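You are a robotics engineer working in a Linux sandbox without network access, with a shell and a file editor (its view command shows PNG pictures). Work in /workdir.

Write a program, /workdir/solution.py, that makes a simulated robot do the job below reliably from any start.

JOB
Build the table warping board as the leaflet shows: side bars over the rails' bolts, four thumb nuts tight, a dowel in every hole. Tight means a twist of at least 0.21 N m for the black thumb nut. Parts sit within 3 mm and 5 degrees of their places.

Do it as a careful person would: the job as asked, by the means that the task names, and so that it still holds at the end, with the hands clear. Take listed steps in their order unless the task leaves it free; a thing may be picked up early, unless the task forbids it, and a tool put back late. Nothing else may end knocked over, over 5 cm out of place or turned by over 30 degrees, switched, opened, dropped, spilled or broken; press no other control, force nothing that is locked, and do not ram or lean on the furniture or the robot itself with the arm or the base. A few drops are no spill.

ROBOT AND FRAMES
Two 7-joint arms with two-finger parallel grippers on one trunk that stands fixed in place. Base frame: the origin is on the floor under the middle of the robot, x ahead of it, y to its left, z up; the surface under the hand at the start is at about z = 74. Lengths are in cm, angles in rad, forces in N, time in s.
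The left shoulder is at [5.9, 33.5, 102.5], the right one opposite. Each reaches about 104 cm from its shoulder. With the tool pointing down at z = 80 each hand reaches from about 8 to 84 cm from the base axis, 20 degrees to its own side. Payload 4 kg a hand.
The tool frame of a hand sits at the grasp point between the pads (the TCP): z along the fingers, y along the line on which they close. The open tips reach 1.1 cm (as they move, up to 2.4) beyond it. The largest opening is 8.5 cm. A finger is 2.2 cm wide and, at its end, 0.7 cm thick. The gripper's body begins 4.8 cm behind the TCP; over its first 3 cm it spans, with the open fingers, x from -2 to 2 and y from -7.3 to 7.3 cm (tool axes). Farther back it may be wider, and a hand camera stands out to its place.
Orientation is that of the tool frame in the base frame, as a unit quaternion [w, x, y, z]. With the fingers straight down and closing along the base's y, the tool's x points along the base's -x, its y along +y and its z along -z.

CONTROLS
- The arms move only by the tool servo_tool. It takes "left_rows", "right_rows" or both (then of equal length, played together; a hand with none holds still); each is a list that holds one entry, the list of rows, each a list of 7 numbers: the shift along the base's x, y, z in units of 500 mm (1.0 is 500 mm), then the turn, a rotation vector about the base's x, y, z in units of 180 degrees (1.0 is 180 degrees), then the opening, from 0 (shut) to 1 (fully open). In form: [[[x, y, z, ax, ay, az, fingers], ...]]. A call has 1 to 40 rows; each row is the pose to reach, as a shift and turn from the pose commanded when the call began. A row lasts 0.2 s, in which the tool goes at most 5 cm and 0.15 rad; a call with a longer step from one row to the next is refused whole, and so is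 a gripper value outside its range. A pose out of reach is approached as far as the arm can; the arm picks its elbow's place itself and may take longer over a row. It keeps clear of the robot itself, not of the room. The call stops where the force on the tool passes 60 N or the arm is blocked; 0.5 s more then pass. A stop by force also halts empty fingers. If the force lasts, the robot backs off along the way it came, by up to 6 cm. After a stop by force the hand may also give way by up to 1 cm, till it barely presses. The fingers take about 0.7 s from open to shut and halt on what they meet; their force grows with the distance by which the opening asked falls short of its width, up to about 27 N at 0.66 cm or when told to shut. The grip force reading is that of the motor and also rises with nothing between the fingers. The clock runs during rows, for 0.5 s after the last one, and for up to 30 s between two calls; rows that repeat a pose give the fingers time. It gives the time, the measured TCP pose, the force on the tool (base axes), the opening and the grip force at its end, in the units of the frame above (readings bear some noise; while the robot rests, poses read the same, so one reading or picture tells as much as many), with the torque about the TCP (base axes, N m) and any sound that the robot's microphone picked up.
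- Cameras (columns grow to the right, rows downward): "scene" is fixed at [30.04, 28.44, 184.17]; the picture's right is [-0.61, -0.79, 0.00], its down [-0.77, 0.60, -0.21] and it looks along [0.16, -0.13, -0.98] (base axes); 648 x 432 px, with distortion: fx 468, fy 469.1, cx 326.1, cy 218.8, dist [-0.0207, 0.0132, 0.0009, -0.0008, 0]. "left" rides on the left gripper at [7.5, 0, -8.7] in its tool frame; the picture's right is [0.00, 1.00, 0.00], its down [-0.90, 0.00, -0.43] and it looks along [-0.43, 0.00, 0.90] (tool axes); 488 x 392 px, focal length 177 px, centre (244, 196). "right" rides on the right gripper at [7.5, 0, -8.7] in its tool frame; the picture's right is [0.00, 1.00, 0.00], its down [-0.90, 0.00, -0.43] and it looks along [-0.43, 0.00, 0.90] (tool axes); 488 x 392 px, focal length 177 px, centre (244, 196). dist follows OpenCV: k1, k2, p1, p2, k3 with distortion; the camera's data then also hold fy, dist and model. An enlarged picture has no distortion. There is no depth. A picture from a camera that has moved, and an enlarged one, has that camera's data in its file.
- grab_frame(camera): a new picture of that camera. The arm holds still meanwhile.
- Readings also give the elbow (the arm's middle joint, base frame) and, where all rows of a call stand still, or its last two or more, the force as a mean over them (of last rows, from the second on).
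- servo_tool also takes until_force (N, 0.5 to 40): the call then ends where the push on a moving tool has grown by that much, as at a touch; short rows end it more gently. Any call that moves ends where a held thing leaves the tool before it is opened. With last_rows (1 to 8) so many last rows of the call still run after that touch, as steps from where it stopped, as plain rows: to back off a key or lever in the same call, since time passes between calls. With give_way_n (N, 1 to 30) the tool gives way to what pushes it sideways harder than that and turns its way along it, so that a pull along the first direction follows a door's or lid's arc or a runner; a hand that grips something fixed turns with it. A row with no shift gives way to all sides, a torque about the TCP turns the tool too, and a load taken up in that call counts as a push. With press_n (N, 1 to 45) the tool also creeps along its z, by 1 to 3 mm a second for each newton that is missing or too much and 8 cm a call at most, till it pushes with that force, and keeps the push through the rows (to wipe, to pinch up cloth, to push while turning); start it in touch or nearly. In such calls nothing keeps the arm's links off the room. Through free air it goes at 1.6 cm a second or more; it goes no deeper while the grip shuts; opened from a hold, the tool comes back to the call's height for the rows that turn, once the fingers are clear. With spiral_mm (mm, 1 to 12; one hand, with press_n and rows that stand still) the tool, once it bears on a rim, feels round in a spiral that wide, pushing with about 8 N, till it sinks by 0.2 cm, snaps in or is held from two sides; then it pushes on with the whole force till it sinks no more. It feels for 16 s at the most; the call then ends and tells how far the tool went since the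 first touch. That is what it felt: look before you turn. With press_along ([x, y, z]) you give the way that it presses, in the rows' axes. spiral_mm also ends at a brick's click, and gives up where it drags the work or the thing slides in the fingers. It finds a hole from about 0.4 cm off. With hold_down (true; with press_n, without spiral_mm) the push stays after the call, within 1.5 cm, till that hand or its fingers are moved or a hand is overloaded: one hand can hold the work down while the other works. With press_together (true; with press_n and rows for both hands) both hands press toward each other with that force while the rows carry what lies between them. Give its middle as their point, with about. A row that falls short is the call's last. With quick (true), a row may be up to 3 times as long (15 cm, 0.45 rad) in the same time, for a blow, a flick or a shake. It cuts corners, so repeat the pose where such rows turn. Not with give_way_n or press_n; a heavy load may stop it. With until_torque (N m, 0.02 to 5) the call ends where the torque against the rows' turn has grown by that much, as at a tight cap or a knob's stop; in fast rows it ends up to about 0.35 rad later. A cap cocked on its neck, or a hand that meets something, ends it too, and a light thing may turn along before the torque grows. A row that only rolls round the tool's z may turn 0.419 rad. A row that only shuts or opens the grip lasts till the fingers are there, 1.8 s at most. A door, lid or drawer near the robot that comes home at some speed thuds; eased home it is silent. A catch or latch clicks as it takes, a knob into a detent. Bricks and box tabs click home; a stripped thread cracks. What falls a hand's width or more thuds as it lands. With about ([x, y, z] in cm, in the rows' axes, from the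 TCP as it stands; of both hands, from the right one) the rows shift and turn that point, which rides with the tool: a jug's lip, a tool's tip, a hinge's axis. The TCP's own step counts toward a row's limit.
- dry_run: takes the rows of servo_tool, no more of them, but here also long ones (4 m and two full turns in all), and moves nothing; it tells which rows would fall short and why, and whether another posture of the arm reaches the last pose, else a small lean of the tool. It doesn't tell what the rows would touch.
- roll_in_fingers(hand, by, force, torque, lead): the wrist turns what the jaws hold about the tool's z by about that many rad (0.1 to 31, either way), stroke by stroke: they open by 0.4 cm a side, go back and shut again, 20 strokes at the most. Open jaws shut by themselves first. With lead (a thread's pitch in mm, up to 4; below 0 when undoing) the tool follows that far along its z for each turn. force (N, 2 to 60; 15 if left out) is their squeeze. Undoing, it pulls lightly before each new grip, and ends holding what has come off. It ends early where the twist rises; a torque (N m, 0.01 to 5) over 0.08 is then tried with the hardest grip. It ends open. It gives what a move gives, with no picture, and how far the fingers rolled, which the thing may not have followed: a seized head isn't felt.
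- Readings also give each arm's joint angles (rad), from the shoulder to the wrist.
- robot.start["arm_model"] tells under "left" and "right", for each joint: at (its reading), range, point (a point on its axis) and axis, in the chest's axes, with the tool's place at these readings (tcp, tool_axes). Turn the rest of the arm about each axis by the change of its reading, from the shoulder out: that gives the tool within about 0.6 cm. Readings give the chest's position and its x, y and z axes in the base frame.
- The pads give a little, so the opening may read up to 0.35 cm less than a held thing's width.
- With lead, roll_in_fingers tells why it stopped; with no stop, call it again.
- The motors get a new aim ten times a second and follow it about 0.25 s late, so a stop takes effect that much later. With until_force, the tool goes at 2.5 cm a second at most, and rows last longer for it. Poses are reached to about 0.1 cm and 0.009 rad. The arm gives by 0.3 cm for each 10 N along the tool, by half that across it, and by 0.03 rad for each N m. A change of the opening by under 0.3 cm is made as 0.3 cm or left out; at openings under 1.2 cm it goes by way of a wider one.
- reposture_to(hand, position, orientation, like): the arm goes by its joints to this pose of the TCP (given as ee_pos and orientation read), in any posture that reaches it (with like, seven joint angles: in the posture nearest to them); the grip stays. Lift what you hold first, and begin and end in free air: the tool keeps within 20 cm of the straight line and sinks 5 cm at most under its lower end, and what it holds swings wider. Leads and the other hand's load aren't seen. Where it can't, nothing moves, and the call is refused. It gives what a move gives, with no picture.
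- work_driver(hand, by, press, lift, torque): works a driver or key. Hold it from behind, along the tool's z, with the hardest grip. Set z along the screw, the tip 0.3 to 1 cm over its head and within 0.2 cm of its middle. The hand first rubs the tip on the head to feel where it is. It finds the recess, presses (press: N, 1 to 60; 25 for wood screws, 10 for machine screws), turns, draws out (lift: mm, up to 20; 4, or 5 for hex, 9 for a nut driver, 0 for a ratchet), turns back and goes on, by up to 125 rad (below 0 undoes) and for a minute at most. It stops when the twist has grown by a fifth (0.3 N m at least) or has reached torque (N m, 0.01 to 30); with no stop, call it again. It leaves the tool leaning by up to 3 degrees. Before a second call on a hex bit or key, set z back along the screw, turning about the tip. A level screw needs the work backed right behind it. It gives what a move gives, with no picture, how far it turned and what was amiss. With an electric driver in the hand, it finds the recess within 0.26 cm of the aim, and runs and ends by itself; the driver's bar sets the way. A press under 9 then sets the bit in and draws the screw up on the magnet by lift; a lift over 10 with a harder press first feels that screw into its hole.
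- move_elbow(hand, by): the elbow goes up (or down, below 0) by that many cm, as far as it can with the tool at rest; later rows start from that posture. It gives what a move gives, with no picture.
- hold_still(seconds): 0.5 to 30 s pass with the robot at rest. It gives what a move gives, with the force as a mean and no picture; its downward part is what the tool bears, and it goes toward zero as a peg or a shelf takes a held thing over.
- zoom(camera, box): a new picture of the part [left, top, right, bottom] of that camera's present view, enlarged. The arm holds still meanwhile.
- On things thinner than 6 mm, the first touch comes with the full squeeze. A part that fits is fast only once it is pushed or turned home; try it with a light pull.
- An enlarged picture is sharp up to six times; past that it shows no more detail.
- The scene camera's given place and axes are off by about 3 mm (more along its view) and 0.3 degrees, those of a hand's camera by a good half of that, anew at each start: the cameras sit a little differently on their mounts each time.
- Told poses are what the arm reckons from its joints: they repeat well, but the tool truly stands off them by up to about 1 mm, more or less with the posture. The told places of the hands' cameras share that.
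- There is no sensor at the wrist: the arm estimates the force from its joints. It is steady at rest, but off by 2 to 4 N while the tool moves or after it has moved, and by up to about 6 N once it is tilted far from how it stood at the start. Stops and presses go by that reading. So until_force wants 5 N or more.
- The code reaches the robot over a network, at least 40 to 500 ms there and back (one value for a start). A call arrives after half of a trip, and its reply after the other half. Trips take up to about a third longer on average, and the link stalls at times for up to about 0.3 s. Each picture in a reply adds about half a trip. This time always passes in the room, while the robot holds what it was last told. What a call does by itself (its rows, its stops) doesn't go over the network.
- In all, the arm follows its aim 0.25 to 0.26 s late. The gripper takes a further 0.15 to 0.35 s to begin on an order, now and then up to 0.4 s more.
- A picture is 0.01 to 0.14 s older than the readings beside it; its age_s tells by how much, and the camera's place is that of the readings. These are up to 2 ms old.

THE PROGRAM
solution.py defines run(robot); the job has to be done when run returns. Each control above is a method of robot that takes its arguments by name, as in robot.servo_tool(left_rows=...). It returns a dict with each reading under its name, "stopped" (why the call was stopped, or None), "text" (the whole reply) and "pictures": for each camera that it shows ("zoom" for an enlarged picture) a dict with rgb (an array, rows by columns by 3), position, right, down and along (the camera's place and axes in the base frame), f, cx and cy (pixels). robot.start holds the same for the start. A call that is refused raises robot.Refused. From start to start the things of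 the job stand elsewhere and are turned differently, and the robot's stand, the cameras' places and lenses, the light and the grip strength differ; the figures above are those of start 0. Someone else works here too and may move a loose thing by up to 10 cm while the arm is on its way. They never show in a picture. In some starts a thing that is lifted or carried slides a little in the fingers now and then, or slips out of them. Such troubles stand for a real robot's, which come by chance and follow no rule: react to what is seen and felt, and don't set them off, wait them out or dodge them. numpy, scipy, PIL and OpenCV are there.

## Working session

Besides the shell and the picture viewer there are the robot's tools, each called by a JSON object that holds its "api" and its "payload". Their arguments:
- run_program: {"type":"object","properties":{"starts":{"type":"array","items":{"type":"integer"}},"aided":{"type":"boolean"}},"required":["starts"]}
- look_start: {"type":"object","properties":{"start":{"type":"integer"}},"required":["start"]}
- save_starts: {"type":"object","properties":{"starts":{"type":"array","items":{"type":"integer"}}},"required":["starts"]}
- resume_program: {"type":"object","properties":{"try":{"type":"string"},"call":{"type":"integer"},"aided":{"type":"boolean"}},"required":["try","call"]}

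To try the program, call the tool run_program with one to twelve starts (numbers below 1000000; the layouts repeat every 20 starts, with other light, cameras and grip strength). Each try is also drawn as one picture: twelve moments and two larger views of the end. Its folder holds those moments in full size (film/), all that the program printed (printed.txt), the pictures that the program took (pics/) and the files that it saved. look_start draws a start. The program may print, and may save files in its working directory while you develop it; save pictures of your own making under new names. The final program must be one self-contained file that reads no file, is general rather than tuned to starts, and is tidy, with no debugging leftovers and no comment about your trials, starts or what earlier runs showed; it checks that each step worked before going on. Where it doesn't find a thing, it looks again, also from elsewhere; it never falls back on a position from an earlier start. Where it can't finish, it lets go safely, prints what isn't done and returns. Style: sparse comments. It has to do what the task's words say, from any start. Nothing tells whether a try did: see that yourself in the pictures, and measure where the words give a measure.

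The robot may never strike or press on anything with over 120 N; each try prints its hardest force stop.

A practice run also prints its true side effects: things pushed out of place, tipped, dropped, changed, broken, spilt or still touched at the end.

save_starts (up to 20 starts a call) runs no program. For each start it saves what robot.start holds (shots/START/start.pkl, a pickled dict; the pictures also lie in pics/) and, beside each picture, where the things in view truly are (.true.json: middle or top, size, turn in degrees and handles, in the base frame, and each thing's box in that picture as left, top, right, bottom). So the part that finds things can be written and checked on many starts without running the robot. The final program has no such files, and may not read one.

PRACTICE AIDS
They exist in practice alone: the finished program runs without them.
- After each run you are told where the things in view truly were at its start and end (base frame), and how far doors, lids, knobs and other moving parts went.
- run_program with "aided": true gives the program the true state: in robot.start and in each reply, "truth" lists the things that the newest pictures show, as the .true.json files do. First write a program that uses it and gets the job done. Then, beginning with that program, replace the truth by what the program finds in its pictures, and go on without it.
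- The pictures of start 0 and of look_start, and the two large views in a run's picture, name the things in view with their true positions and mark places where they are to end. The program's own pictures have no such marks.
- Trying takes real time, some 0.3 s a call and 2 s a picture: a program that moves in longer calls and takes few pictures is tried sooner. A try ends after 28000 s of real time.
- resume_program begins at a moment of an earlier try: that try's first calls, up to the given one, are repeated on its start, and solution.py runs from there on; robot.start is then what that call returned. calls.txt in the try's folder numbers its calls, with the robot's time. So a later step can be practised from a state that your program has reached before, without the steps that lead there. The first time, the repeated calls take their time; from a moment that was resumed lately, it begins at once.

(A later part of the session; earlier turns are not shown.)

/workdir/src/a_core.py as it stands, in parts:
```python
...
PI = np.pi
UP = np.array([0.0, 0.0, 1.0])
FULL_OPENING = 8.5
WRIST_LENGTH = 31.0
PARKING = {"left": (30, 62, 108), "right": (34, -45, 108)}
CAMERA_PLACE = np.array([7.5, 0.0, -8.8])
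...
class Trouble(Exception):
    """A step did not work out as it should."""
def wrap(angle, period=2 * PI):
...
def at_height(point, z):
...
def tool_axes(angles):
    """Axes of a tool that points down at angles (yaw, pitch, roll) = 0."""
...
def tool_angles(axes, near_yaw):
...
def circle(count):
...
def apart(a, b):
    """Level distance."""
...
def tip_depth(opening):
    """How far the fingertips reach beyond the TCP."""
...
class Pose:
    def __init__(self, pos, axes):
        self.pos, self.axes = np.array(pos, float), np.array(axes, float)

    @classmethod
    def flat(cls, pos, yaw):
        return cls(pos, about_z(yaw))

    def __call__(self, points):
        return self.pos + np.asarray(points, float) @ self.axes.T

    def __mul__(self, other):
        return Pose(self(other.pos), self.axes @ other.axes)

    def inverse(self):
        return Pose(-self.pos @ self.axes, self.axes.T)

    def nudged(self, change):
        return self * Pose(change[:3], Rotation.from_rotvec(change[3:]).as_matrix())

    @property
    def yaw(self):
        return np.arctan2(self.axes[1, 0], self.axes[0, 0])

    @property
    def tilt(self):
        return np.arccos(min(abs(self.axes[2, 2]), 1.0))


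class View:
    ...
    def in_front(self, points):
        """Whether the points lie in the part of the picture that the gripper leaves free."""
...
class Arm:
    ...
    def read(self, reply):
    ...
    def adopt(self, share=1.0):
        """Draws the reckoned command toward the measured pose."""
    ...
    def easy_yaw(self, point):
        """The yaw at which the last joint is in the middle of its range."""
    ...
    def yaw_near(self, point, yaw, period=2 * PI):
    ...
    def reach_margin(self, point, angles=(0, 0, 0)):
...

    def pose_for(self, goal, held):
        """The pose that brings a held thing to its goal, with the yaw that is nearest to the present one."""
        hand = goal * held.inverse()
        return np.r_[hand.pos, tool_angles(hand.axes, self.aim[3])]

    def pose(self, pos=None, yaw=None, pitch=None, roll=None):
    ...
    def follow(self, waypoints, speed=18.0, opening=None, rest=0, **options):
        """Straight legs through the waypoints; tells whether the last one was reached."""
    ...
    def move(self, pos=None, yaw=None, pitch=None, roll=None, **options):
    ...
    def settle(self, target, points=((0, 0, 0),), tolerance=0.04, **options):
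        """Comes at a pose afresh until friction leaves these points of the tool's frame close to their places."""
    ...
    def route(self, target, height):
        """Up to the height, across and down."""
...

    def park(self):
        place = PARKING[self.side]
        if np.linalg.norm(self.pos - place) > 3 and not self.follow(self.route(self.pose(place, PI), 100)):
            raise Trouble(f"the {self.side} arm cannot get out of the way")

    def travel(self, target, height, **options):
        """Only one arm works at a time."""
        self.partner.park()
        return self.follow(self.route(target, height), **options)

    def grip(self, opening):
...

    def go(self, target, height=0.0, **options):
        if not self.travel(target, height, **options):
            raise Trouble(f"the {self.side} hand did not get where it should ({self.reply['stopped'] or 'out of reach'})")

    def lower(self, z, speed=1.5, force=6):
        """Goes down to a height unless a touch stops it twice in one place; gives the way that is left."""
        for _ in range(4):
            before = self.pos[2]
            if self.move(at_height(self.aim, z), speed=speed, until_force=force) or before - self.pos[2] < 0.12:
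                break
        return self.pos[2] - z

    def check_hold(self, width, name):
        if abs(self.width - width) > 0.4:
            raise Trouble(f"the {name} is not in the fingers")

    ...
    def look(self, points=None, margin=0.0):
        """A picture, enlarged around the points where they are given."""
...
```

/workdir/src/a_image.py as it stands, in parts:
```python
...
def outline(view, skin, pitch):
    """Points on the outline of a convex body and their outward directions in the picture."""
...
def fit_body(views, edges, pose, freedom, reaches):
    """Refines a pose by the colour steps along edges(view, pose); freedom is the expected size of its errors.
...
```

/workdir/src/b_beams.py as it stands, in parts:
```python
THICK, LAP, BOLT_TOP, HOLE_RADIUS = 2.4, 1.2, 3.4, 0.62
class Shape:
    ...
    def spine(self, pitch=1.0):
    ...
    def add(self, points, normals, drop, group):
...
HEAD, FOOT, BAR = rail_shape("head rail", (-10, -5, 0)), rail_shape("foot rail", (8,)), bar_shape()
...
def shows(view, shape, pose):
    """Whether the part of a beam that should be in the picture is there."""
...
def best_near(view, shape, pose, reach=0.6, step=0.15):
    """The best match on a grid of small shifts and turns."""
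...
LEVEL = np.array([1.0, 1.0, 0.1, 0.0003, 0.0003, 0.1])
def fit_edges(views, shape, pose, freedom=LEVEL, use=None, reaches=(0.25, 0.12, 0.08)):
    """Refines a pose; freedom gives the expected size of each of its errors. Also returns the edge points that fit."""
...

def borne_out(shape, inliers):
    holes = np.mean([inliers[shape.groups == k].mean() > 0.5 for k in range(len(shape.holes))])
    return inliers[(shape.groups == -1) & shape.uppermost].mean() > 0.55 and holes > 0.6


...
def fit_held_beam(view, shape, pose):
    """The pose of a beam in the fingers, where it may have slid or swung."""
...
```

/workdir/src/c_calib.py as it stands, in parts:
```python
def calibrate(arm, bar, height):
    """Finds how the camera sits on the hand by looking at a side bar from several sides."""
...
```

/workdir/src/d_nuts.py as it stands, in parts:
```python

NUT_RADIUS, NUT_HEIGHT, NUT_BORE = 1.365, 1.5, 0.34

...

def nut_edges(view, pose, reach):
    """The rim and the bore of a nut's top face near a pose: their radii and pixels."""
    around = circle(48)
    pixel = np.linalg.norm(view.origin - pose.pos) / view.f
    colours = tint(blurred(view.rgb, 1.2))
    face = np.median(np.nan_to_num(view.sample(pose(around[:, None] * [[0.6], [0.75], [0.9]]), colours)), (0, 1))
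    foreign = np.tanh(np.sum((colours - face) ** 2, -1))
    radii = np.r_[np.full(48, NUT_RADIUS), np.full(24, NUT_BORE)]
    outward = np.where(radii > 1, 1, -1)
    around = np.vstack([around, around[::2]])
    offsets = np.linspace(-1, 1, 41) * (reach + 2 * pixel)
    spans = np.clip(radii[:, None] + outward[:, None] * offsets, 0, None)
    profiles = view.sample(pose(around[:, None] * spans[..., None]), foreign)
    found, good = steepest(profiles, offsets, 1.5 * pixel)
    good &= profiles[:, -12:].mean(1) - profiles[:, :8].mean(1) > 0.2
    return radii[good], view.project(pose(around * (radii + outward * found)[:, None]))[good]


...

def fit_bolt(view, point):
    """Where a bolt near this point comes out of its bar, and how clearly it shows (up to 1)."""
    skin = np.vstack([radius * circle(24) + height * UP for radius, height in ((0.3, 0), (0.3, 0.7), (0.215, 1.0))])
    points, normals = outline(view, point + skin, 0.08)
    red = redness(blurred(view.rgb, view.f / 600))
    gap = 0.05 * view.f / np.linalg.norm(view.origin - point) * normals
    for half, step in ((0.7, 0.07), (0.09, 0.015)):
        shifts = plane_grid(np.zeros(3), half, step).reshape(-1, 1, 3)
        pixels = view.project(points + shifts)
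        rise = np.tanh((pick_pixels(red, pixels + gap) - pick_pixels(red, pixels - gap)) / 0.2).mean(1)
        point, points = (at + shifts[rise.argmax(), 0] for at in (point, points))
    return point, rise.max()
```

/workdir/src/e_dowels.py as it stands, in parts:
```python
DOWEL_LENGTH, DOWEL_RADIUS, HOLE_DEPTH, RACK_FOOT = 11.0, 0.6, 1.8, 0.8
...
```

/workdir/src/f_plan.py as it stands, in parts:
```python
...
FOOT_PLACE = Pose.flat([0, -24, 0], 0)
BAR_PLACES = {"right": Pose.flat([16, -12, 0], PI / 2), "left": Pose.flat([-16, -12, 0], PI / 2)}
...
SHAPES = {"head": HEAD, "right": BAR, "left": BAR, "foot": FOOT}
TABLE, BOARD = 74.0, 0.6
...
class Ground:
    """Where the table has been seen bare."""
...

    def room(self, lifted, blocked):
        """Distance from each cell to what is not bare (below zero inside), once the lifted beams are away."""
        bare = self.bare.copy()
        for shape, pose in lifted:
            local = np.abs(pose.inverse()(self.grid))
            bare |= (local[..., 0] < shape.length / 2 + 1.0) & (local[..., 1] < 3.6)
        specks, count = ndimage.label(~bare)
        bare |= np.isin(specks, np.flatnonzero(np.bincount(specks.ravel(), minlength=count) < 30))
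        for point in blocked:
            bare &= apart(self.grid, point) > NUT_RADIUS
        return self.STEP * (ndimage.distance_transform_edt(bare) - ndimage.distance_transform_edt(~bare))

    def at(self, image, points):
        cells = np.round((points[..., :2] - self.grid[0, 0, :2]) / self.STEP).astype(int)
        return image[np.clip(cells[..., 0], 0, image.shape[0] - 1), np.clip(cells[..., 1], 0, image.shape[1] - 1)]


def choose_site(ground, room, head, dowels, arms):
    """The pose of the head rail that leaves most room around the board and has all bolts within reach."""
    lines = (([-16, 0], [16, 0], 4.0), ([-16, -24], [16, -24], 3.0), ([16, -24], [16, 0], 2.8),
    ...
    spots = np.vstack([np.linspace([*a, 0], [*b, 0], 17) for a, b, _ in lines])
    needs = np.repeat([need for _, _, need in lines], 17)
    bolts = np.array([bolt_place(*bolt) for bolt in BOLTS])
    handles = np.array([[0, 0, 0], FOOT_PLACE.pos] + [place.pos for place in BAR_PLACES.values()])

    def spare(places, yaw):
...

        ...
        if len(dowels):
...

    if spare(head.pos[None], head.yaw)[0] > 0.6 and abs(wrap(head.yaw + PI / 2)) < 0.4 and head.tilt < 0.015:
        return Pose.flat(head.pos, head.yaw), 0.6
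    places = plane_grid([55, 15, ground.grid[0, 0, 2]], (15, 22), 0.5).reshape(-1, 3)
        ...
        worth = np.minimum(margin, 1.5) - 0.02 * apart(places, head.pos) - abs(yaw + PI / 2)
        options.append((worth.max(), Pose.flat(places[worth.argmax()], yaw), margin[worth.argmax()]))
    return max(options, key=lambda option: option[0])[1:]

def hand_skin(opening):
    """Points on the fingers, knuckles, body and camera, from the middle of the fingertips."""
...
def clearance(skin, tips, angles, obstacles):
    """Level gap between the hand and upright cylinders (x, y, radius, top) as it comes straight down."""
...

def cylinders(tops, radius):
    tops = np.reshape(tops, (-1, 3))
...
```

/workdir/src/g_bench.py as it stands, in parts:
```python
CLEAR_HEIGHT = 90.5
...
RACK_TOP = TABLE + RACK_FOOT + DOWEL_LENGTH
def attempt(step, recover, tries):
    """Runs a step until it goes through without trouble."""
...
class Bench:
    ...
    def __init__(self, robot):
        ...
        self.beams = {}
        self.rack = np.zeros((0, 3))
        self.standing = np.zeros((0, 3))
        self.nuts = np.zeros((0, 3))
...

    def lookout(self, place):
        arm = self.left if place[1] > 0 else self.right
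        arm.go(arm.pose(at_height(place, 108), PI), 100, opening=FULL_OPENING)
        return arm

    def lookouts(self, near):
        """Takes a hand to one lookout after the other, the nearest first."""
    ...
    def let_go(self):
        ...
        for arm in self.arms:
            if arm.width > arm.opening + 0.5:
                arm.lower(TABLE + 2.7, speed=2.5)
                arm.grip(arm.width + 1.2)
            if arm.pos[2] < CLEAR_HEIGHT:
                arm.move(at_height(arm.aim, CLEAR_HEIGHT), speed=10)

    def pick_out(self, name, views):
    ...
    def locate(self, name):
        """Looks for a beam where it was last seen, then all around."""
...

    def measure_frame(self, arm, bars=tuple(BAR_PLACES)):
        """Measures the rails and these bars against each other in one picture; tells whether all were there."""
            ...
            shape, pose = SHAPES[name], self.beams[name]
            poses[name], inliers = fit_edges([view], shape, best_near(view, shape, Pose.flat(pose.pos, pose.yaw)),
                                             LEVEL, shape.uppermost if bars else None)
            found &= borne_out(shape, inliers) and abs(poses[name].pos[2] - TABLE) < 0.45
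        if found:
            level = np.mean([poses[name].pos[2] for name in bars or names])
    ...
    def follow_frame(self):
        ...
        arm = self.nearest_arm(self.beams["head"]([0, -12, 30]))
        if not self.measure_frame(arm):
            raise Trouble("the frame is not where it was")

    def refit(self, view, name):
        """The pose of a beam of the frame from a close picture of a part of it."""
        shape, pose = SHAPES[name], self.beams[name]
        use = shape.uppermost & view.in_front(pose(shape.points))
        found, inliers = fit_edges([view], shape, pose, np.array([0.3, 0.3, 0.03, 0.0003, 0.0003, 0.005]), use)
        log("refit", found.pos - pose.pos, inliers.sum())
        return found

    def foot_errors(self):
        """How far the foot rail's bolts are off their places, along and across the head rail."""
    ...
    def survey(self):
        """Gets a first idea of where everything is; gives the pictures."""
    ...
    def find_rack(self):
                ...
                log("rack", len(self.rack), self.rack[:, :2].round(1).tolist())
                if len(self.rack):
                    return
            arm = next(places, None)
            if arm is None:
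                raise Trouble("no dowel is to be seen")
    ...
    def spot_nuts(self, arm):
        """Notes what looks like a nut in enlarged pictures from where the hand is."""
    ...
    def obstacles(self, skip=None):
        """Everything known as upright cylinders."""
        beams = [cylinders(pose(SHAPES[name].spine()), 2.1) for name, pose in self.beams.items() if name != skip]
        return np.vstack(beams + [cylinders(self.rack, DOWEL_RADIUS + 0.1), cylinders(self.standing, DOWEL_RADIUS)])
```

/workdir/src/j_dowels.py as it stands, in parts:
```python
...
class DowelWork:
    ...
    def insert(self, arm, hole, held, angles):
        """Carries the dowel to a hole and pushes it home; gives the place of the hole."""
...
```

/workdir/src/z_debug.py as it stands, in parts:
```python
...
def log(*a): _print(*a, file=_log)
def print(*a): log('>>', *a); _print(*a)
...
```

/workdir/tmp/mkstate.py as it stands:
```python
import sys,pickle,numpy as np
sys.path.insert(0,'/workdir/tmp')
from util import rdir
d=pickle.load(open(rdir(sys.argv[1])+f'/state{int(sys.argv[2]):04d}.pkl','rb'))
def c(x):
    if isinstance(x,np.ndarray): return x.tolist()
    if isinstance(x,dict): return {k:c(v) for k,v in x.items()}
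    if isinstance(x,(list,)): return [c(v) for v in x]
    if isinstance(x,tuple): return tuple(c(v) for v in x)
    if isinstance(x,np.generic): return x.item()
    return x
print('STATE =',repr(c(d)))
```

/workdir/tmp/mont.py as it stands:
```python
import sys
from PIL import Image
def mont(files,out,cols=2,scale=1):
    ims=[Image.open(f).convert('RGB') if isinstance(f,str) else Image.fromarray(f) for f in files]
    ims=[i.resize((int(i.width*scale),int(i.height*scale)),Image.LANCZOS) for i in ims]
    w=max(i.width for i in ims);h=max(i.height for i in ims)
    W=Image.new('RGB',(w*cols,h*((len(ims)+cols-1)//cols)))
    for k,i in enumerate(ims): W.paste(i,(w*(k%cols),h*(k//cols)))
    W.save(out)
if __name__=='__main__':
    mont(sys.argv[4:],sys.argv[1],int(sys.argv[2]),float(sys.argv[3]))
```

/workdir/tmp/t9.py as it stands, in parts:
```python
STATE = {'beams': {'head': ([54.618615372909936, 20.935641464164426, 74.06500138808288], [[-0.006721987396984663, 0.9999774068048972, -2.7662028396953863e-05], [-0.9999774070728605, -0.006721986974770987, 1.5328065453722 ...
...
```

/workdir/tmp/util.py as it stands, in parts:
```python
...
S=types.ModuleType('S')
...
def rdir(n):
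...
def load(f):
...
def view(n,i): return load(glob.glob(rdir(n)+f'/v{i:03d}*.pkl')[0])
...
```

View /workdir/tmp/m.png

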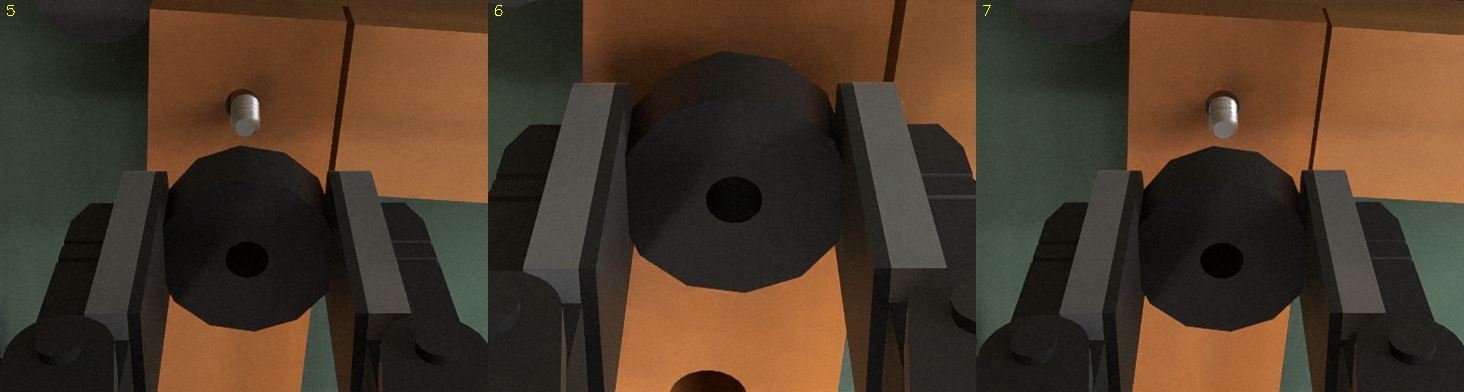

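```bash
cd /workdir
python3 - <<'EOF'
p='/workdir/src/d_nuts.py'
s=open(p).read()
s=s.replace('NUT_RADIUS, NUT_HEIGHT, NUT_BORE = 1.365, 1.5, 0.34','NUT_RADIUS, NUT_HEIGHT, NUT_SIDE, NUT_BORE = 1.365, 1.4, 1.1, 0.34\nNUT_SKIN = np.vstack([NUT_RADIUS * circle(48) - depth * UP for depth in (0, NUT_SIDE)])')
a=s.index('def nut_edges'); b=s.index('def fit_bolt')
s=s[:a]+'''def nut_edges(view, pose):
    """The outline of a nut and the rim and bore of its visible face, but for what the fingers hide."""
    face = 0.0 if pose.inverse()(view.origin)[2] > -NUT_SIDE / 2 else NUT_SIDE
    rim, normals = outline(view, pose(NUT_RADIUS * circle(48) - face * UP), 0.2)
    whole, bore = outline(view, pose(NUT_SKIN), 0.2), outline(view, pose(NUT_BORE * circle(20) - face * UP), 0.2)
    inner = np.linalg.norm(rim[:, None] - whole[0], axis=-1).min(1) > 0.2
    points, normals = np.vstack([whole[0], rim[inner], bore[0]]), np.vstack([whole[1], normals[inner], bore[1]])
    local = (points - view.tcp) @ view.tool
    shown = (np.abs(local[:, 1]) < 1.1) | (local[:, 2] > 3.2)
    return points[shown], normals[shown]


def fit_nut(views, pose, shift, tilt):
    """Refines the pose of a nut's top face, given how far off it may be; also gives the share of it that shows."""
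    freedom = np.r_[np.broadcast_to(shift, 3), np.broadcast_to(tilt, 2), 0.001]
    return fit_body(views, nut_edges, pose, freedom, (0.4, 0.2, 0.1))


def fit_loose_nut(views, middle):
    """The best fit for a nut that may lean or stand on its edge."""
    def fit(tilt, way):
        pose = Pose(middle, Rotation.from_rotvec(tilt * way).as_matrix()) * Pose.flat(NUT_SIDE / 2 * UP, 0)
        return fit_nut(views, pose, 0.5, 0.2)

    best = fit(0, UP)
    for tilt in (0.4, 0.8, 1.2, PI / 2):
        if best[1] < 0.85:
            best = max([best] + [fit(tilt, way) for way in circle(6)], key=lambda result: result[1])
    return best


'''+s[b:]
open(p,'w').write(s)
EOF
cat > tmp/nutfit4.py <<'EOF'
import sys,re,time; sys.path.insert(0,'tmp')
from util import *
S.log=lambda *a:None
for r in sys.argv[1:]:
    L=open(rdir(r)+'/log.txt').read().split('\n')
    for n,l in enumerate(L):
        if l.startswith('nut 1'):
            v=view(r,int(L[n-1].split()[1]))
            p=np.array(re.findall(r'\[([^\]]*)\]',l)[0].split(),float)
            nut,sh=S.fit_nut([v],S.Pose.flat(p,0),0.5,0.05)
            out=f'{r} {L[n-1].split()[1]} {l[5:]} | {nut.pos.round(2)} {sh:.2f}'
            if L[n+3].startswith('nut 2'):
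                t=time.time()
                nut,sh=S.fit_loose_nut([v,view(r,int(L[n+2].split()[1]))],nut.pos-0.55*S.UP)
                out+=f' || {nut.pos.round(2)} {nut.tilt:.2f} {sh:.2f} {time.time()-t:.1f}s'
            print(out)
EOF
python3 tmp/nutfit4.py 24.19 24.5 24.0 | cut -c1-150 | awk '!/61.7/ || !s++'
```

```text
24.19 64  [29.06 -3.84 75.97] 1.0 1.0 | [29.07 -3.84 76.08] 0.99 || [29.07 -3.84 76.16] 0.02 0.94 0.0s
24.19 70  [54.49  5.08 77.76] 1.0 1.0 | [54.53  5.06 78.41] 0.87 || [54.53  5.05 78.49] 0.02 0.89 0.1s
24.19 72  [54.4   5.08 77.16] 1.0 1.0 | [54.45  5.06 77.79] 0.78 || [54.48  5.08 77.84] 0.08 0.76 1.6s
24.19 76  [ 34.28 -13.99  76.45] 1.0 1.0 | [ 34.28 -13.99  76.39] 1.00 || [ 34.27 -14.06  76.19] 0.02 0.81 1.5s
24.19 81  [30.52  5.12 78.17] 1.0 1.0 | [30.54  5.15 78.65] 0.84 || [30.53  5.15 78.62] 0.04 0.86 0.1s
24.19 83  [30.53  5.13 77.56] 1.0 1.0 | [30.55  5.16 78.04] 0.78 || [30.54  5.15 77.89] 0.06 0.81 1.5s
24.19 86  [ 28.08 -21.36  76.15] 1.0 1.0 | [ 28.09 -21.36  76.33] 1.00 || [ 28.07 -21.38  76.12] 0.04 0.90 0.0s
24.19 91  [54.98 37.05 79.11] 0.0 1.0 | [54.96 37.04 78.48] 0.16
24.19 93  [ 36.05 -24.93  75.48] 1.0 1.0 | [ 36.07 -24.92  75.69] 1.00 || [ 36.05 -24.92  75.51] 0.01 0.90 0.3s
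24.19 98  [53.57 37.54 77.43] 0.42 0.04 | [53.65 37.54 78.07] 0.67 || [53.19 37.6  77.92] 0.71 0.94 0.7s
24.19 117  [33.53  7.22 75.7 ] 0.12 0.21 | [33.35  7.13 75.18] 0.22
24.19 118  [32.57 34.49 75.9 ] 0.02 0.0 | [32.66 34.76 75.69] 0.25
24.19 123  [53.47 37.54 76.7 ] 0.48 0.0 | [53.59 37.54 78.25] 0.62 || [53.18 37.61 78.07] 0.71 0.89 0.7s
24.19 137  [56.99 40.34 75.34] 0.96 1.0 | [57.03 40.35 75.72] 0.99 || [57.01 40.36 75.57] 0.06 0.88 0.1s
24.19 143  [54.73 36.88 77.99] 1.0 1.0 | [54.75 36.88 78.46] 0.80 || [54.74 36.86 78.49] 0.02 0.83 1.5s
24.19 145  [54.7  36.85 77.37] 1.0 1.0 | [54.74 36.86 77.84] 0.84 || [54.71 36.84 77.79] 0.01 0.85 0.3s
24.19 164  [32.51  7.53 75.68] 0.02 0.25 | [32.36  7.51 75.27] 0.33
24.19 165  [33.31 34.77 75.82] 0.02 0.21 | [33.31 34.63 76.49] 0.24
24.19 170  [49.96 38.06 77.43] 1.0 1.0 | [50.   38.1  77.95] 1.00 || [49.99 38.11 77.77] 0.03 0.92 0.0s
24.19 194  [51.1   7.29 75.78] 0.08 0.25 | [50.77  7.21 74.86] 0.40
24.19 195  [33.82 33.67 75.57] 0.23 0.0 | [34.02 33.72 75.94] 0.24
24.19 224  [52.8  74.12 75.91] 0.02 0.12 | [53.08 74.15 77.2 ] 0.45
24.19 225  [51.29 76.92 75.27] 0.08 0.29 | [51.24 76.83 74.2 ] 0.35
24.19 226  [59.86 78.87 75.46] 0.35 0.0 | [59.75 78.86 74.6 ] 0.47
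24.19 227  [55.15 81.22 75.87] 0.02 0.08 | [55.31 81.21 74.53] 0.32
24.19 245  [32.93 33.81 75.83] 0.12 0.0 | [32.71 33.86 75.68] 0.28
24.19 274  [53.   75.15 75.81] 0.02 0.21 | [53.09 75.17 75.4 ] 0.37
24.19 275  [51.49 77.02 76.86] 0.21 0.38 | [51.48 77.09 77.2 ] 0.38
24.19 276  [59.76 78.96 75.28] 0.35 0.0 | [59.83 78.97 75.11] 0.40
24.19 277  [54.07 81.82 76.01] 0.06 0.42 | [54.08 81.72 75.24] 0.52
24.19 295  [33.25  7.58 75.81] 0.1 0.21 | [33.37  7.5  74.87] 0.29
24.19 296  [33.23 33.83 75.7 ] 0.08 0.0 | [33.09 33.92 74.44] 0.38
24.19 325  [53.42 74.64 75.68] 0.06 0.21 | [53.64 74.27 75.64] 0.40
24.19 326  [50.97 76.82 75.53] 0.12 0.21 | [50.96 76.94 74.63] 0.38
24.19 327  [59.92 78.97 75.46] 0.38 0.0 | [60.05 79.4  77.31] 0.40
24.19 328  [55.27 81.21 75.67] 0.17 0.17 | [55.4  81.15 74.72] 0.34
24.19 346  [33.11  7.6  75.76] 0.15 0.21 | [33.11  7.5  75.25] 0.26
24.19 347  [50.71  7.98 75.82] 0.17 0.0 | [50.84  8.25 76.11] 0.48
24.19 348  [32.85 33.98 75.81] 0.02 0.0 | [32.79 33.85 75.12] 0.31
24.19 390  [32.97 34.67 75.73] 0.06 0.21 | [33.16 34.53 75.88] 0.24
24.19 433  [33.22 33.79 75.74] 0.08 0.0 | [33.26 33.75 76.31] 0.24
24.19 471  [33.47 33.66 76.04] 0.15 0.0 | [33.39 33.7  76.18] 0.31
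24.5 54  [32.36 -1.74 74.8 ] 0.67 1.0 | [32.52 -2.13 76.78] 0.76 || [32.43 -1.8  75.65] 0.44 0.90 0.8s
24.5 59  [52.59  4.95 77.76] 0.75 1.0 | [52.63  4.93 78.3 ] 0.88 || [52.68  4.93 78.56] 0.07 0.80 1.5s
24.5 61  [52.59  4.98 77.27] 0.75 1.0 | [52.63  4.96 77.81] 0.80 || [52.61  4.97 77.75] 0.03 0.81 1.6s
24.5 64  [52.56  4.97 77.24] 0.79 1.0 | [52.59  4.95 77.8 ] 0.78 || [52.59  4.96 77.75] 0.07 0.81 1.6s
24.5 68  [31.92 -9.98 76.09] 1.0 1.0 | [31.92 -9.98 76.08] 1.00 || [ 31.94 -10.    76.13] 0.02 0.95 0.0s
24.5 73  [28.58  7.07 77.81] 0.94 1.0 | [28.62  7.04 78.36] 0.90 || [28.61  7.04 78.4 ] 0.02 0.90 0.1s
24.5 75  [28.43  7.16 77.28] 0.9 1.0 | [28.47  7.12 77.82] 0.84 || [28.49  7.14 77.78] 0.04 0.85 1.5s
24.5 78  [ 25.55 -23.03  75.35] 1.0 1.0 | [ 25.56 -23.05  75.62] 0.99 || [ 25.58 -23.06  75.62] 0.11 0.92 0.0s
24.5 83  [55.24 37.04 79.02] 0.0 0.92 | [55.2  37.04 78.56] 0.21
24.5 85  [ 41.7  -23.33  75.35] 1.0 1.0 | [ 41.72 -23.32  75.63] 0.96 || [ 41.69 -23.33  75.36] 0.01 0.89 0.0s
24.5 90  [54.98 37.08 77.93] 1.0 1.0 | [55.02 37.08 78.42] 0.89 || [55.02 37.08 78.39] 0.02 0.88 0.1s
24.5 92  [54.96 37.1  77.38] 1.0 1.0 | [55.   37.11 77.83] 0.82 || [54.97 37.1  77.67] 0.03 0.85 0.1s
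24.5 111  [49.33  8.76 75.56] 0.21 0.0 | [49.34  8.89 75.35] 0.46
24.5 112  [31.32  9.7  75.88] 0.08 0.04 | [31.06  9.44 75.6 ] 0.28
24.5 125  [52.84 15.85 76.22] 0.25 0.12 | [52.78 15.8  77.44] 0.37
24.5 130  [59.69 42.57 75.41] 1.0 1.0 | [59.73 42.57 75.73] 1.00 || [59.7  42.57 75.47] 0.02 0.89 0.1s
24.5 135  [31.15 38.99 77.95] 1.0 1.0 | [31.18 39.   78.39] 0.85 || [31.2  39.03 78.45] 0.10 0.83 1.5s
24.5 137  [31.22 39.19 77.39] 1.0 1.0 | [31.25 39.19 77.77] 0.83 || [31.24 39.19 77.79] 0.06 0.83 1.4s
24.0 49  [37.84 -6.87 75.4 ] 1.0 1.0 | [37.85 -6.88 75.7 ] 0.91 || [37.86 -6.84 75.35] 0.16 0.88 0.0s
24.0 54  [59.34 -0.57 78.94] 0.08 1.0 | [59.16 -0.5  77.98] 0.21
24.0 56  [ 40.68 -15.15  76.09] 1.0 1.0 | [ 40.69 -15.15  76.15] 1.00 || [ 40.69 -15.14  76.02] 0.01 0.94 0.1s
24.0 61  [59.16 -0.48 78.09] 0.83 1.0 | [59.18 -0.49 78.47] 0.83 || [59.23 -0.48 78.55] 0.09 0.83 1.6s
24.0 63  [59.18 -0.33 77.47] 0.83 1.0 | [59.2  -0.34 77.85] 0.79 || [59.23 -0.34 77.89] 0.03 0.84 1.6s
24.0 67  [ 45.52 -22.45  76.19] 1.0 1.0 | [ 45.52 -22.46  76.22] 1.00 || [ 45.51 -22.44  75.95] 0.06 0.86 0.1s
24.0 72  [35.2  -0.33 77.96] 1.0 1.0 | [35.23 -0.3  78.43] 0.89 || [35.21 -0.34 78.23] 0.03 0.89 0.0s
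24.0 74  [35.19 -0.43 77.41] 1.0 1.0 | [35.22 -0.4  77.89] 0.83 || [35.21 -0.41 77.81] 0.02 0.83 1.6s
```

```bash
cd /workdir && python3 - <<'EOF'
import pickle
d=pickle.load(open('shots/0/start.pkl','rb'))
for s in ('left','right'): print(s,d['arm_model'][s]['range'],d['arm_model'][s]['at'],d['arm_model'][s]['axis'][:3],d['arm_model'][s]['point'][:3])
EOF
grep -B6 -m1 "TROUBLE the left hand did not" runs/024_start19/log.txt | cut -c1-420; grep -m2 -A1 "cannot get out" runs/024_start19/log.txt | cut -c1-300; grep -h -i "dry_run\|reposture" runs/*/calls.txt | head -3 | cut -c1-200; grep -l "dry_run" tmp/*.py runs/*/solution.py | head
```

```text
left [[-3.05433, 3.05433], [-2.19911, 2.19911], [-3.05433, 3.05433], [0.03491, 2.53073], [-3.05433, 3.05433], [-2.04204, 2.04204], [-3.05433, 3.05433]] [-0.19251, 0.37315, -0.55414, 1.52367, 0.20001, 1.30236, 2.75727] [[0.0, 0.0, -1.0], [-0.1913, 0.9815, 0.0], [0.3578, 0.0697, 0.9312]] [[6.0, 33.0, -12.84], [5.9, 33.53, 0.0], [13.3, 35.62, 19.59]]
right [[-3.05433, 3.05433], [-2.19911, 2.19911], [-3.05433, 3.05433], [0.03491, 2.53073], [-3.05433, 3.05433], [-2.04204, 2.04204], [-3.05433, 3.05433]] [-0.24068, 0.51592, -0.86062, 1.39749, 0.38886, 1.40202, 2.52305] [[0.0, 0.0, 1.0], [0.2383, 0.9712, 0.0], [-0.4791, 0.1176, -0.8699]] [[6.0, -33.0, -12.84], [5.87, -33.52, 0.0], [15.8, -36.61, 18.3]]
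  view 369
  view 370
  view 371
nut? [31.61 36.98 75.8 ] 2.319678
  view 372
  [1781] l [ 39.97  60.1  108.03] [180.1  -0.1  -0. ] F [-0.7  0.5  1.4] M [0.11, -0.01, 0.07] w 8.53 j7 1.374  left hand out of reach, approached as far as the arm can: row 4 (row 4: joint 1 at its end (1 is at the shoulder); short by 1.9 cm and 0.0 rad)
TROUBLE the left hand did not get where it should (out of reach)
TROUBLE the left arm cannot get out of the way
STATE 904
```

```bash
cd /workdir && mkdir -p bak && cp -r src bak/src_024 && python3 - <<'EOF'
def sub(p,*pairs):
    p='/workdir/src/'+p; s=open(p).read()
    for a,b in pairs:
        assert s.count(a)==1,(p,a,s.count(a))
        s=s.replace(a,b)
    open(p,'w').write(s)

sub('a_core.py',
('PARKING = {"left": (30, 62, 108), "right": (34, -45, 108)}','PARKING = {"left": (32, 60, 108), "right": (34, -45, 108)}\nEASY_POSTURE = [0.0, 0.2, 0.0, 1.6, 0.0, 1.3, 0.0]'),
('''    def pose_for(self, goal, held):
        """The pose that brings a held thing to its goal, with the yaw that is nearest to the present one."""
        hand = goal * held.inverse()
        return np.r_[hand.pos, tool_angles(hand.axes, self.aim[3])]
''','''    def pose_for(self, goal, held, near_yaw=None):
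        """The pose that brings a held thing to its goal."""
        hand = goal * held.inverse()
        return np.r_[hand.pos, tool_angles(hand.axes, self.aim[3] if near_yaw is None else near_yaw)]
'''),
('''    def park(self):
        place = PARKING[self.side]
        if np.linalg.norm(self.pos - place) > 3 and not self.follow(self.route(self.pose(place, PI), 100)):
            raise Trouble(f"the {self.side} arm cannot get out of the way")

    def travel(self, target, height, **options):
        """Only one arm works at a time."""
        self.partner.park()
        return self.follow(self.route(target, height), **options)
''','''    def unwind(self):
        """The shoulder joints can wind up against each other; this takes them back, high over the table."""
        if self.holds or np.abs(self.joints[[0, 2]]).max() < 2.2:
            return
        place = np.array([40, self.shoulder[1], 112])
        self.follow(self.route(self.pose(place, PI), place[2]))
        self.read(self.robot.reposture_to(hand=self.side, position=place.tolist(), orientation=[0, 0, 1, 0],
                                          like=EASY_POSTURE))
        self.adopt()
        log("unwound", self.joints)

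    def park(self):
        place = PARKING[self.side]
        if np.linalg.norm(self.pos - place) > 6:
            self.unwind()
            self.follow(self.route(self.pose(place, PI), 100))
        if np.linalg.norm(self.pos - place) > 10:
            raise Trouble(f"the {self.side} arm cannot get out of the way")

    def travel(self, target, height, **options):
        """Only one arm works at a time."""
        self.partner.park()
        if height:
            self.unwind()
        return self.follow(self.route(target, height), **options)
'''),
('''    def go(self, target''','''    @property
    def holds(self):
        return self.width > self.opening + 0.5

    def go(self, target'''),
('''    def lower(self, z, speed=1.5, force=6):
        """Goes down to a height unless a touch stops it twice in one place; gives the way that is left."""
        for _ in range(4):
            before = self.pos[2]
            if self.move(at_height(self.aim, z), speed=speed, until_force=force) or before - self.pos[2] < 0.12:
                break
        return self.pos[2] - z

    def check_hold(self, width, name):
        if abs(self.width - width) > 0.4:
''','''    def lower(self, place, speed=1.5, force=6):
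        """Goes down to a place or height unless a touch stops it twice in one spot; gives the height that is left."""
        place = at_height(self.aim, place) if np.isscalar(place) else place
        for _ in range(4):
            before = self.pos[2]
            if self.move(place, speed=speed, until_force=force) or before - self.pos[2] < 0.12:
                break
        return self.pos[2] - place[2]

    def rise(self, by, **options):
        return self.move(self.aim[:3] + by * UP, **{"speed": 8, **options})

    def check_hold(self, width, name):
        if abs(self.width - width) > 0.4 or "left the tool" in (self.reply.get("stopped") or ""):
'''))

sub('f_plan.py',
('''def cylinders(tops''','''def low_route(waypoints, body, obstacles):
    """Poses along the waypoints that keep the body (points in the tool's frame) just clear of all that is under it."""
    poses = [waypoints[0]]
    for a, b in zip(waypoints, waypoints[1:]):
        count = int(max(apart(a, b) / 2.0, np.abs(b - a)[3:].sum() / 0.1)) + 1
        poses += list(np.linspace(a, b, count + 1)[1:])
    poses = np.array(poses)
    for pose in poses:
        points = at_height(pose, 0) + body @ tool_axes(pose[3:]).T
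        near = obstacles[apart(obstacles, pose) < apart(points, pose).max() + 4]
        under = np.where(apart(points[:, None], near) < near[:, 2] + 1.0, near[:, 3], 0)
        pose[2] = (under.max(1, initial=TABLE + 1.2) - points[:, 2]).max() + 1.0
    poses[:, 2] = ndimage.maximum_filter1d(poses[:, 2], 3)
    return poses


def cylinders(tops'''))

sub('b_beams.py',
('''def borne_out(shape, inliers):
    holes = np.mean([inliers[shape.groups == k].mean() > 0.5 for k in range(len(shape.holes))])
    return inliers[(shape.groups == -1) & shape.uppermost].mean() > 0.55 and holes > 0.6
''','''def borne_out(shape, inliers, filled=False):
    holes = np.mean([inliers[shape.groups == k].mean() > 0.5 for k in range(len(shape.holes))])
    return inliers[(shape.groups == -1) & shape.uppermost].mean() > 0.55 and (filled or holes > 0.6)
'''))

sub('g_bench.py',
('''        self.rack = np.zeros((0, 3))
''','''        self.rack, self.rack_body = np.zeros((0, 3)), np.zeros((0, 3))
'''),
('''    def lookout(self, place):
        arm = self.left if place[1] > 0 else self.right
        arm.go(arm.pose(at_height(place, 108), PI), 100, opening=FULL_OPENING)
        return arm
''','''    def lookout(self, place):
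        """Takes a hand high over a place, or as near to that as it gets."""
        arm = self.left if place[1] > 0 else self.right
        arm.travel(arm.pose(at_height(place, 108), PI), 100, opening=FULL_OPENING)
        return arm
'''),
('''            if arm.width > arm.opening + 0.5:
                arm.lower(TABLE + 2.7, speed=2.5)
                arm.grip(arm.width + 1.2)
            if arm.pos[2] < CLEAR_HEIGHT:
                arm.move(at_height(arm.aim, CLEAR_HEIGHT), speed=10)
''','''            if arm.holds:
                arm.move(rest=5)
            if arm.holds:
                arm.lower(TABLE + 2.7, speed=2.5)
                arm.grip(arm.width + 1.2)
            if arm.pos[2] < CLEAR_HEIGHT:
                arm.rise(CLEAR_HEIGHT - arm.aim[2])

    def carry(self, arm, load, routes, skip=None):
        """Takes the load (points in the tool's frame) by the lowest of the routes, so that it could not fall far."""
        width, obstacles = arm.width, self.obstacles(skip)
        body = np.vstack([load, hand_skin(width) + tip_depth(width) * UP])
        routes = [low_route([arm.aim, *route], body, obstacles) for route in routes]
        poses = min(routes, key=lambda poses: np.sum(poses[:, 2] - poses[:, 2].min() + 4)
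                    + 100 * sum(arm.reach_margin(pose[:3], pose[3:]) < 0 for pose in poses))
        log("carry", len(poses), poses[:, 2].round(1).tolist())
        arrived = arm.follow(poses[:1], speed=5) and arm.follow(poses[1:], speed=12)
        arm.check_hold(width, "load")
        if not arrived:
            raise Trouble("a load met something on its way")
'''),
('''            poses[name], inliers = fit_edges([view], shape, best_near(view, shape, Pose.flat(pose.pos, pose.yaw)),
                                             LEVEL, shape.uppermost if bars else None)
            found &= borne_out(shape, inliers) and abs(poses[name].pos[2] - TABLE) < 0.45
''','''            pose = Pose.flat(pose.pos, pose.yaw)
            pose = best_near(view, shape, best_near(view, shape, pose, 3.0, 0.3) if wide else pose)
            poses[name], inliers = fit_edges([view], shape, pose, LEVEL, shape.uppermost if bars else None)
            found &= borne_out(shape, inliers, len(self.standing) > 0) and abs(poses[name].pos[2] - TABLE) < 0.45
'''),
('def measure_frame(self, arm, bars=tuple(BAR_PLACES)):','def measure_frame(self, arm, bars=tuple(BAR_PLACES), wide=False):'),
('''        if not self.measure_frame(arm):
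            raise Trouble("the frame is not where it was")

    def refit(self, view, name):
        """The pose of a beam of the frame from a close picture of a part of it."""
        shape, pose = SHAPES[name], self.beams[name]
        use = shape.uppermost & view.in_front(pose(shape.points))
        found, inliers = fit_edges([view], shape, pose, np.array([0.3, 0.3, 0.03, 0.0003, 0.0003, 0.005]), use)
        log("refit", found.pos - pose.pos, inliers.sum())
        return found
''','''        if self.measure_frame(arm) or self.measure_frame(arm, wide=True):
            return
        before = self.beams["head"]
        change = self.locate("head") * before.inverse()
        self.beams.update({name: change * self.beams[name] for name in ("foot", *BAR_PLACES)})
        if not self.measure_frame(arm, wide=True):
            raise Trouble("the frame is not where it was")
'''),
('''                if len(self.rack):
                    return
''','''                if len(self.rack):
                    self.rack_body = np.vstack([self.rack_body, self.rack - (RACK_TOP - TABLE - 2.6) * UP])
                    return
'''),
('''        beams = [cylinders(pose(SHAPES[name].spine()), 2.1) for name, pose in self.beams.items() if name != skip]
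        return np.vstack(beams + [cylinders(self.rack, DOWEL_RADIUS + 0.1), cylinders(self.standing, DOWEL_RADIUS)])
''','''        parts = [self.dowels(), cylinders(self.rack_body, 2.9), cylinders(self.nuts + 0.2 * UP, NUT_RADIUS + 0.2)]
        for name, pose in self.beams.items():
            if name != skip:
                parts.append(cylinders(pose(SHAPES[name].spine()), 2.1))
                if name not in BAR_PLACES:
                    parts.append(cylinders(pose([[x, 0, THICK + NUT_HEIGHT] for x in (-16, 16)]), NUT_RADIUS))
        return np.vstack(parts)

    def dowels(self):
        return cylinders(np.vstack([self.rack, self.standing]), DOWEL_RADIUS + 0.05)
'''))
EOF
cat > src/h_frame.py <<'EOF'


class FrameWork:
    """Lays out the rails and sets the side bars over their bolts."""

    def __init__(self, bench):
        self.bench, self.arm, self.beams = bench, bench.left, bench.beams
        self.site, self.laid, self.homes, self.trim = None, [], {}, np.zeros(3)

    def build(self):
        bench = self.bench
        ground = Ground(TABLE)
        for view in bench.survey():
            ground.add(view)
        attempt(bench.find_rack, bench.let_go, 2)
        bench.spot_nuts(bench.lookout(bench.rack.mean(0) - [8, 0, 0]))
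        attempt(lambda: calibrate(self.arm, bench.locate("right"), CLEAR_HEIGHT), bench.let_go, 3)
        head = bench.locate("head")
        self.site = choose_site(ground, head, bench.rack, bench.arms)
        log("site", self.site.pos, np.degrees(self.site.yaw))
        if "left" in self.beams and self.beams["left"].pos[1] < self.beams["right"].pos[1]:
            self.beams.update(left=self.beams["right"], right=self.beams["left"])
        for _ in range(16):
            if attempt(self.advance, bench.let_go, 5):
                return
        raise Trouble("the frame does not come together")

    def advance(self):
        """Does the next thing that the frame lacks; tells whether it is complete."""
        bench = self.bench
        in_place = "foot" in self.beams and bench.foot_errors().max() < 1
        if not (in_place and bench.measure_frame(self.arm, self.laid)):
            for name in ("head", "foot", *self.laid):
                bench.locate(name)
        self.laid = [name for name in self.laid if self.seated(name)]
        loose = [name for name in BAR_PLACES if name not in self.laid]
        amiss = self.rail_amiss()
        if amiss:
            rails = np.vstack([self.beams[rail](HEAD.spine()) for rail in ("head", "foot")] + [amiss[1](HEAD.spine())])
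            for name in loose:
                if name in self.homes and apart(bench.locate(name)(BAR.spine())[:, None], rails).min() < 4.5:
                    return self.shift(name, self.homes[name])
            return self.shift(*amiss)
        if loose:
            name = loose[0]
            self.homes.setdefault(name, bench.locate(name))
            first, second = self.bolts(name)
            self.shift(name, Pose.flat((first + second) / 2, np.arctan2(*(first - second)[1::-1])), True)
            self.laid.append(name)
        return not loose

    def bolts(self, bar):
        return np.array([self.beams[rail](BAR_PLACES[bar].pos * [1, 0, 0]) for rail in ("head", "foot")])

    def seated(self, bar):
        ends = self.beams[bar]([[-12, 0, 0], [12, 0, 0]])
        return apart(ends[:, None], self.bolts(bar)).min(0).max() < 0.3 and ends[:, 2].max() < TABLE + 0.6

    def rail_amiss(self):
        """A rail that is not in its place, with that place; None if both are."""
        head = self.beams["head"]
        if not self.laid and (apart(head(HEAD.corners), self.site(HEAD.corners)).max() > 0.7 or head.tilt > 0.012):
            return "head", self.site
        along, across = self.bench.foot_errors()
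        if along < 0.15 and across < (0.08, 0.14, 0.25)[len(self.laid)]:
            return None
        if max(along, across) < 0.4 and not self.homes:
            self.trim -= 0.6 * ((head.inverse() * self.beams["foot"]).pos - FOOT_PLACE.pos) * [1, 1, 0]
        return "foot", head * FOOT_PLACE * Pose.flat(self.trim, 0)

    def shift(self, name, goal, over_bolts=False):
        """Takes a beam to its goal."""
        arm, shape, pose = self.arm, SHAPES[name], self.beams[name]
        goals = [goal, goal * Pose.flat([0, 0, 0], PI)] if shape is BAR else [goal]
        yaws = arm.yaw_near(pose.pos, pose.yaw, PI) + np.array([-PI, 0, PI])

        def strain(option):
            turn = wrap(option[1].yaw - pose.yaw) + option[2]
            ends = option[0] - arm.easy_yaw(pose.pos), option[0] + turn - arm.easy_yaw(goal.pos)
            return np.abs(ends).max() + 0.2 * abs(turn)

        yaw, goal, extra = min(itertools.product(yaws, goals, (0, -2 * PI, 2 * PI)), key=strain)
        held = self.pick(name, yaw)
        end = arm.pose_for(goal, held, yaw + wrap(goal.yaw - pose.yaw) + extra)
        if name == "foot" and self.laid:
            arm.go(end, speed=2)
        else:
            self.carry(name, held, end)
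            held = arm.hand.inverse() * fit_held_beam(arm.look(arm.pos - UP, 9), shape, arm.hand * held)
            self.set_down(shape, goal, held, over_bolts)
        self.beams[name] = goal
        arm.grip(5.0)
        arm.rise(5)

    def pick(self, name, yaw):
        """Grips a beam by its middle, or near that where there is more room; gives its pose in the hand."""
        arm, shape, pose = self.arm, SHAPES[name], self.beams[name]
        pose = pose if pose.tilt > 0.02 else Pose.flat(pose.pos, pose.yaw)
        axes = pose.axes @ tool_axes((PI * round(wrap(yaw - pose.yaw) / PI), 0, 0))
        angles, obstacles = tool_angles(axes, yaw), self.bench.obstacles(skip=name)

        def worth(option):
            tips = pose([option[0], 0, 0.85])
            reach = arm.reach_margin(tips + tip_depth(4) * UP, angles)
            return min(clearance(hand_skin(option[1]), tips, angles, obstacles), reach, 0.3) - 0.02 * abs(option[0])

        offset, opening = max(itertools.product((0, 2, -2, 4, -4, 6, -6), (5.6, 4.7)), key=worth)
        tips = pose([offset, 0, 0.85])
        grasp = tips - tip_depth(4) * axes[:, 2]
        arm.go(np.r_[grasp - 3 * axes[:, 2], angles], CLEAR_HEIGHT, opening=opening)
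        if not shows(arm.look(tips, 9), shape, pose):
            raise Trouble(f"the {shape.name} has moved")
        if arm.lower(grasp, speed=2.5, force=8) > 0.4:
            raise Trouble(f"something is in the way at the {shape.name}")
        arm.grip(0)
        arm.check_hold(4.0, shape.name)
        held = arm.hand.inverse() * pose
        return Pose(held.pos * [1, 0, 1], np.round(held.axes))

    def carry(self, name, held, end):
        """Carries a beam to above its goal, and turns it where the frame leaves room."""
        arm, shape = self.arm, SHAPES[name]
        start, legs = np.r_[arm.aim[:4], 0, 0], []
        turning = abs(end[3] - start[3]) > 0.7
        if turning or abs(end[1] - start[1]) > 15:
            x, y, _ = self.site([0, -16, 0])
            y = y if turning else end[1]
            legs = [np.r_[x, start[1:]], np.r_[x, y, start[2:]], np.r_[x, y, end[2:]]]
        along = np.arange(-shape.length / 2, shape.length / 2 + 0.1)
        try:
            self.bench.carry(arm, held([(x, y, 0) for x in along for y in (-2, 2)]), [[start, *legs, end]], name)
        finally:
            self.beams[name] = Pose.flat(at_height(arm.hand(held.pos), TABLE), (arm.hand * held).yaw)

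    def set_down(self, shape, goal, held, over_bolts):
        arm = self.arm
        target = arm.pose_for(goal, held)
        hover = 0.4 + (BOLT_TOP - LAP) * over_bolts
        arm.settle(target + [0, 0, hover, 0, 0, 0], held(shape.spine()[[0, -1]]), 0.05, speed=6)
        gap = arm.lower(target[2] - 0.3, speed=1.2) - 0.3
        log("down", gap)
        for _ in range(2):
            if over_bolts and arm.pos[2] > target[2] + 0.4:
                arm.move(press_n=10, spiral_mm=3, rest=2)
                log("spiral", arm.pos[2] - target[2])
EOF
python3 - <<'EOF'
p='/workdir/src/f_plan.py'; s=open(p).read()
a=s.index('    def room(self'); b=s.index('    def at(self')
s=s[:a]+'''    def room(self, head):
        """Distance from each cell to what is not bare (below zero inside), once the head rail is away."""
        local = np.abs(head.inverse()(self.grid))
        bare = self.bare | (local[..., 0] < HEAD.length / 2 + 1.0) & (local[..., 1] < 3.6)
        specks, count = ndimage.label(~bare)
        bare |= np.isin(specks, np.flatnonzero(np.bincount(specks.ravel(), minlength=count) < 30))
        return self.STEP * (ndimage.distance_transform_edt(bare) - ndimage.distance_transform_edt(~bare))

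'''+s[b:]
s=s.replace('def choose_site(ground, room, head, dowels, arms):','def choose_site(ground, head, dowels, arms):')
s=s.replace('''    needs = np.repeat([need for _, _, need in lines], 17)
''','''    needs, room = np.repeat([need for _, _, need in lines], 17), ground.room(head)
''')
s=s.replace('return Pose.flat(head.pos, head.yaw), 0.6','return Pose.flat(head.pos, head.yaw)')
s=s.replace('Pose.flat(places[worth.argmax()], yaw), margin[worth.argmax()]))','Pose.flat(places[worth.argmax()], yaw)))')
s=s.replace('key=lambda option: option[0])[1:]','key=lambda option: option[0])[1]')
open(p,'w').write(s)
EOF
```

```text
(no output)
```

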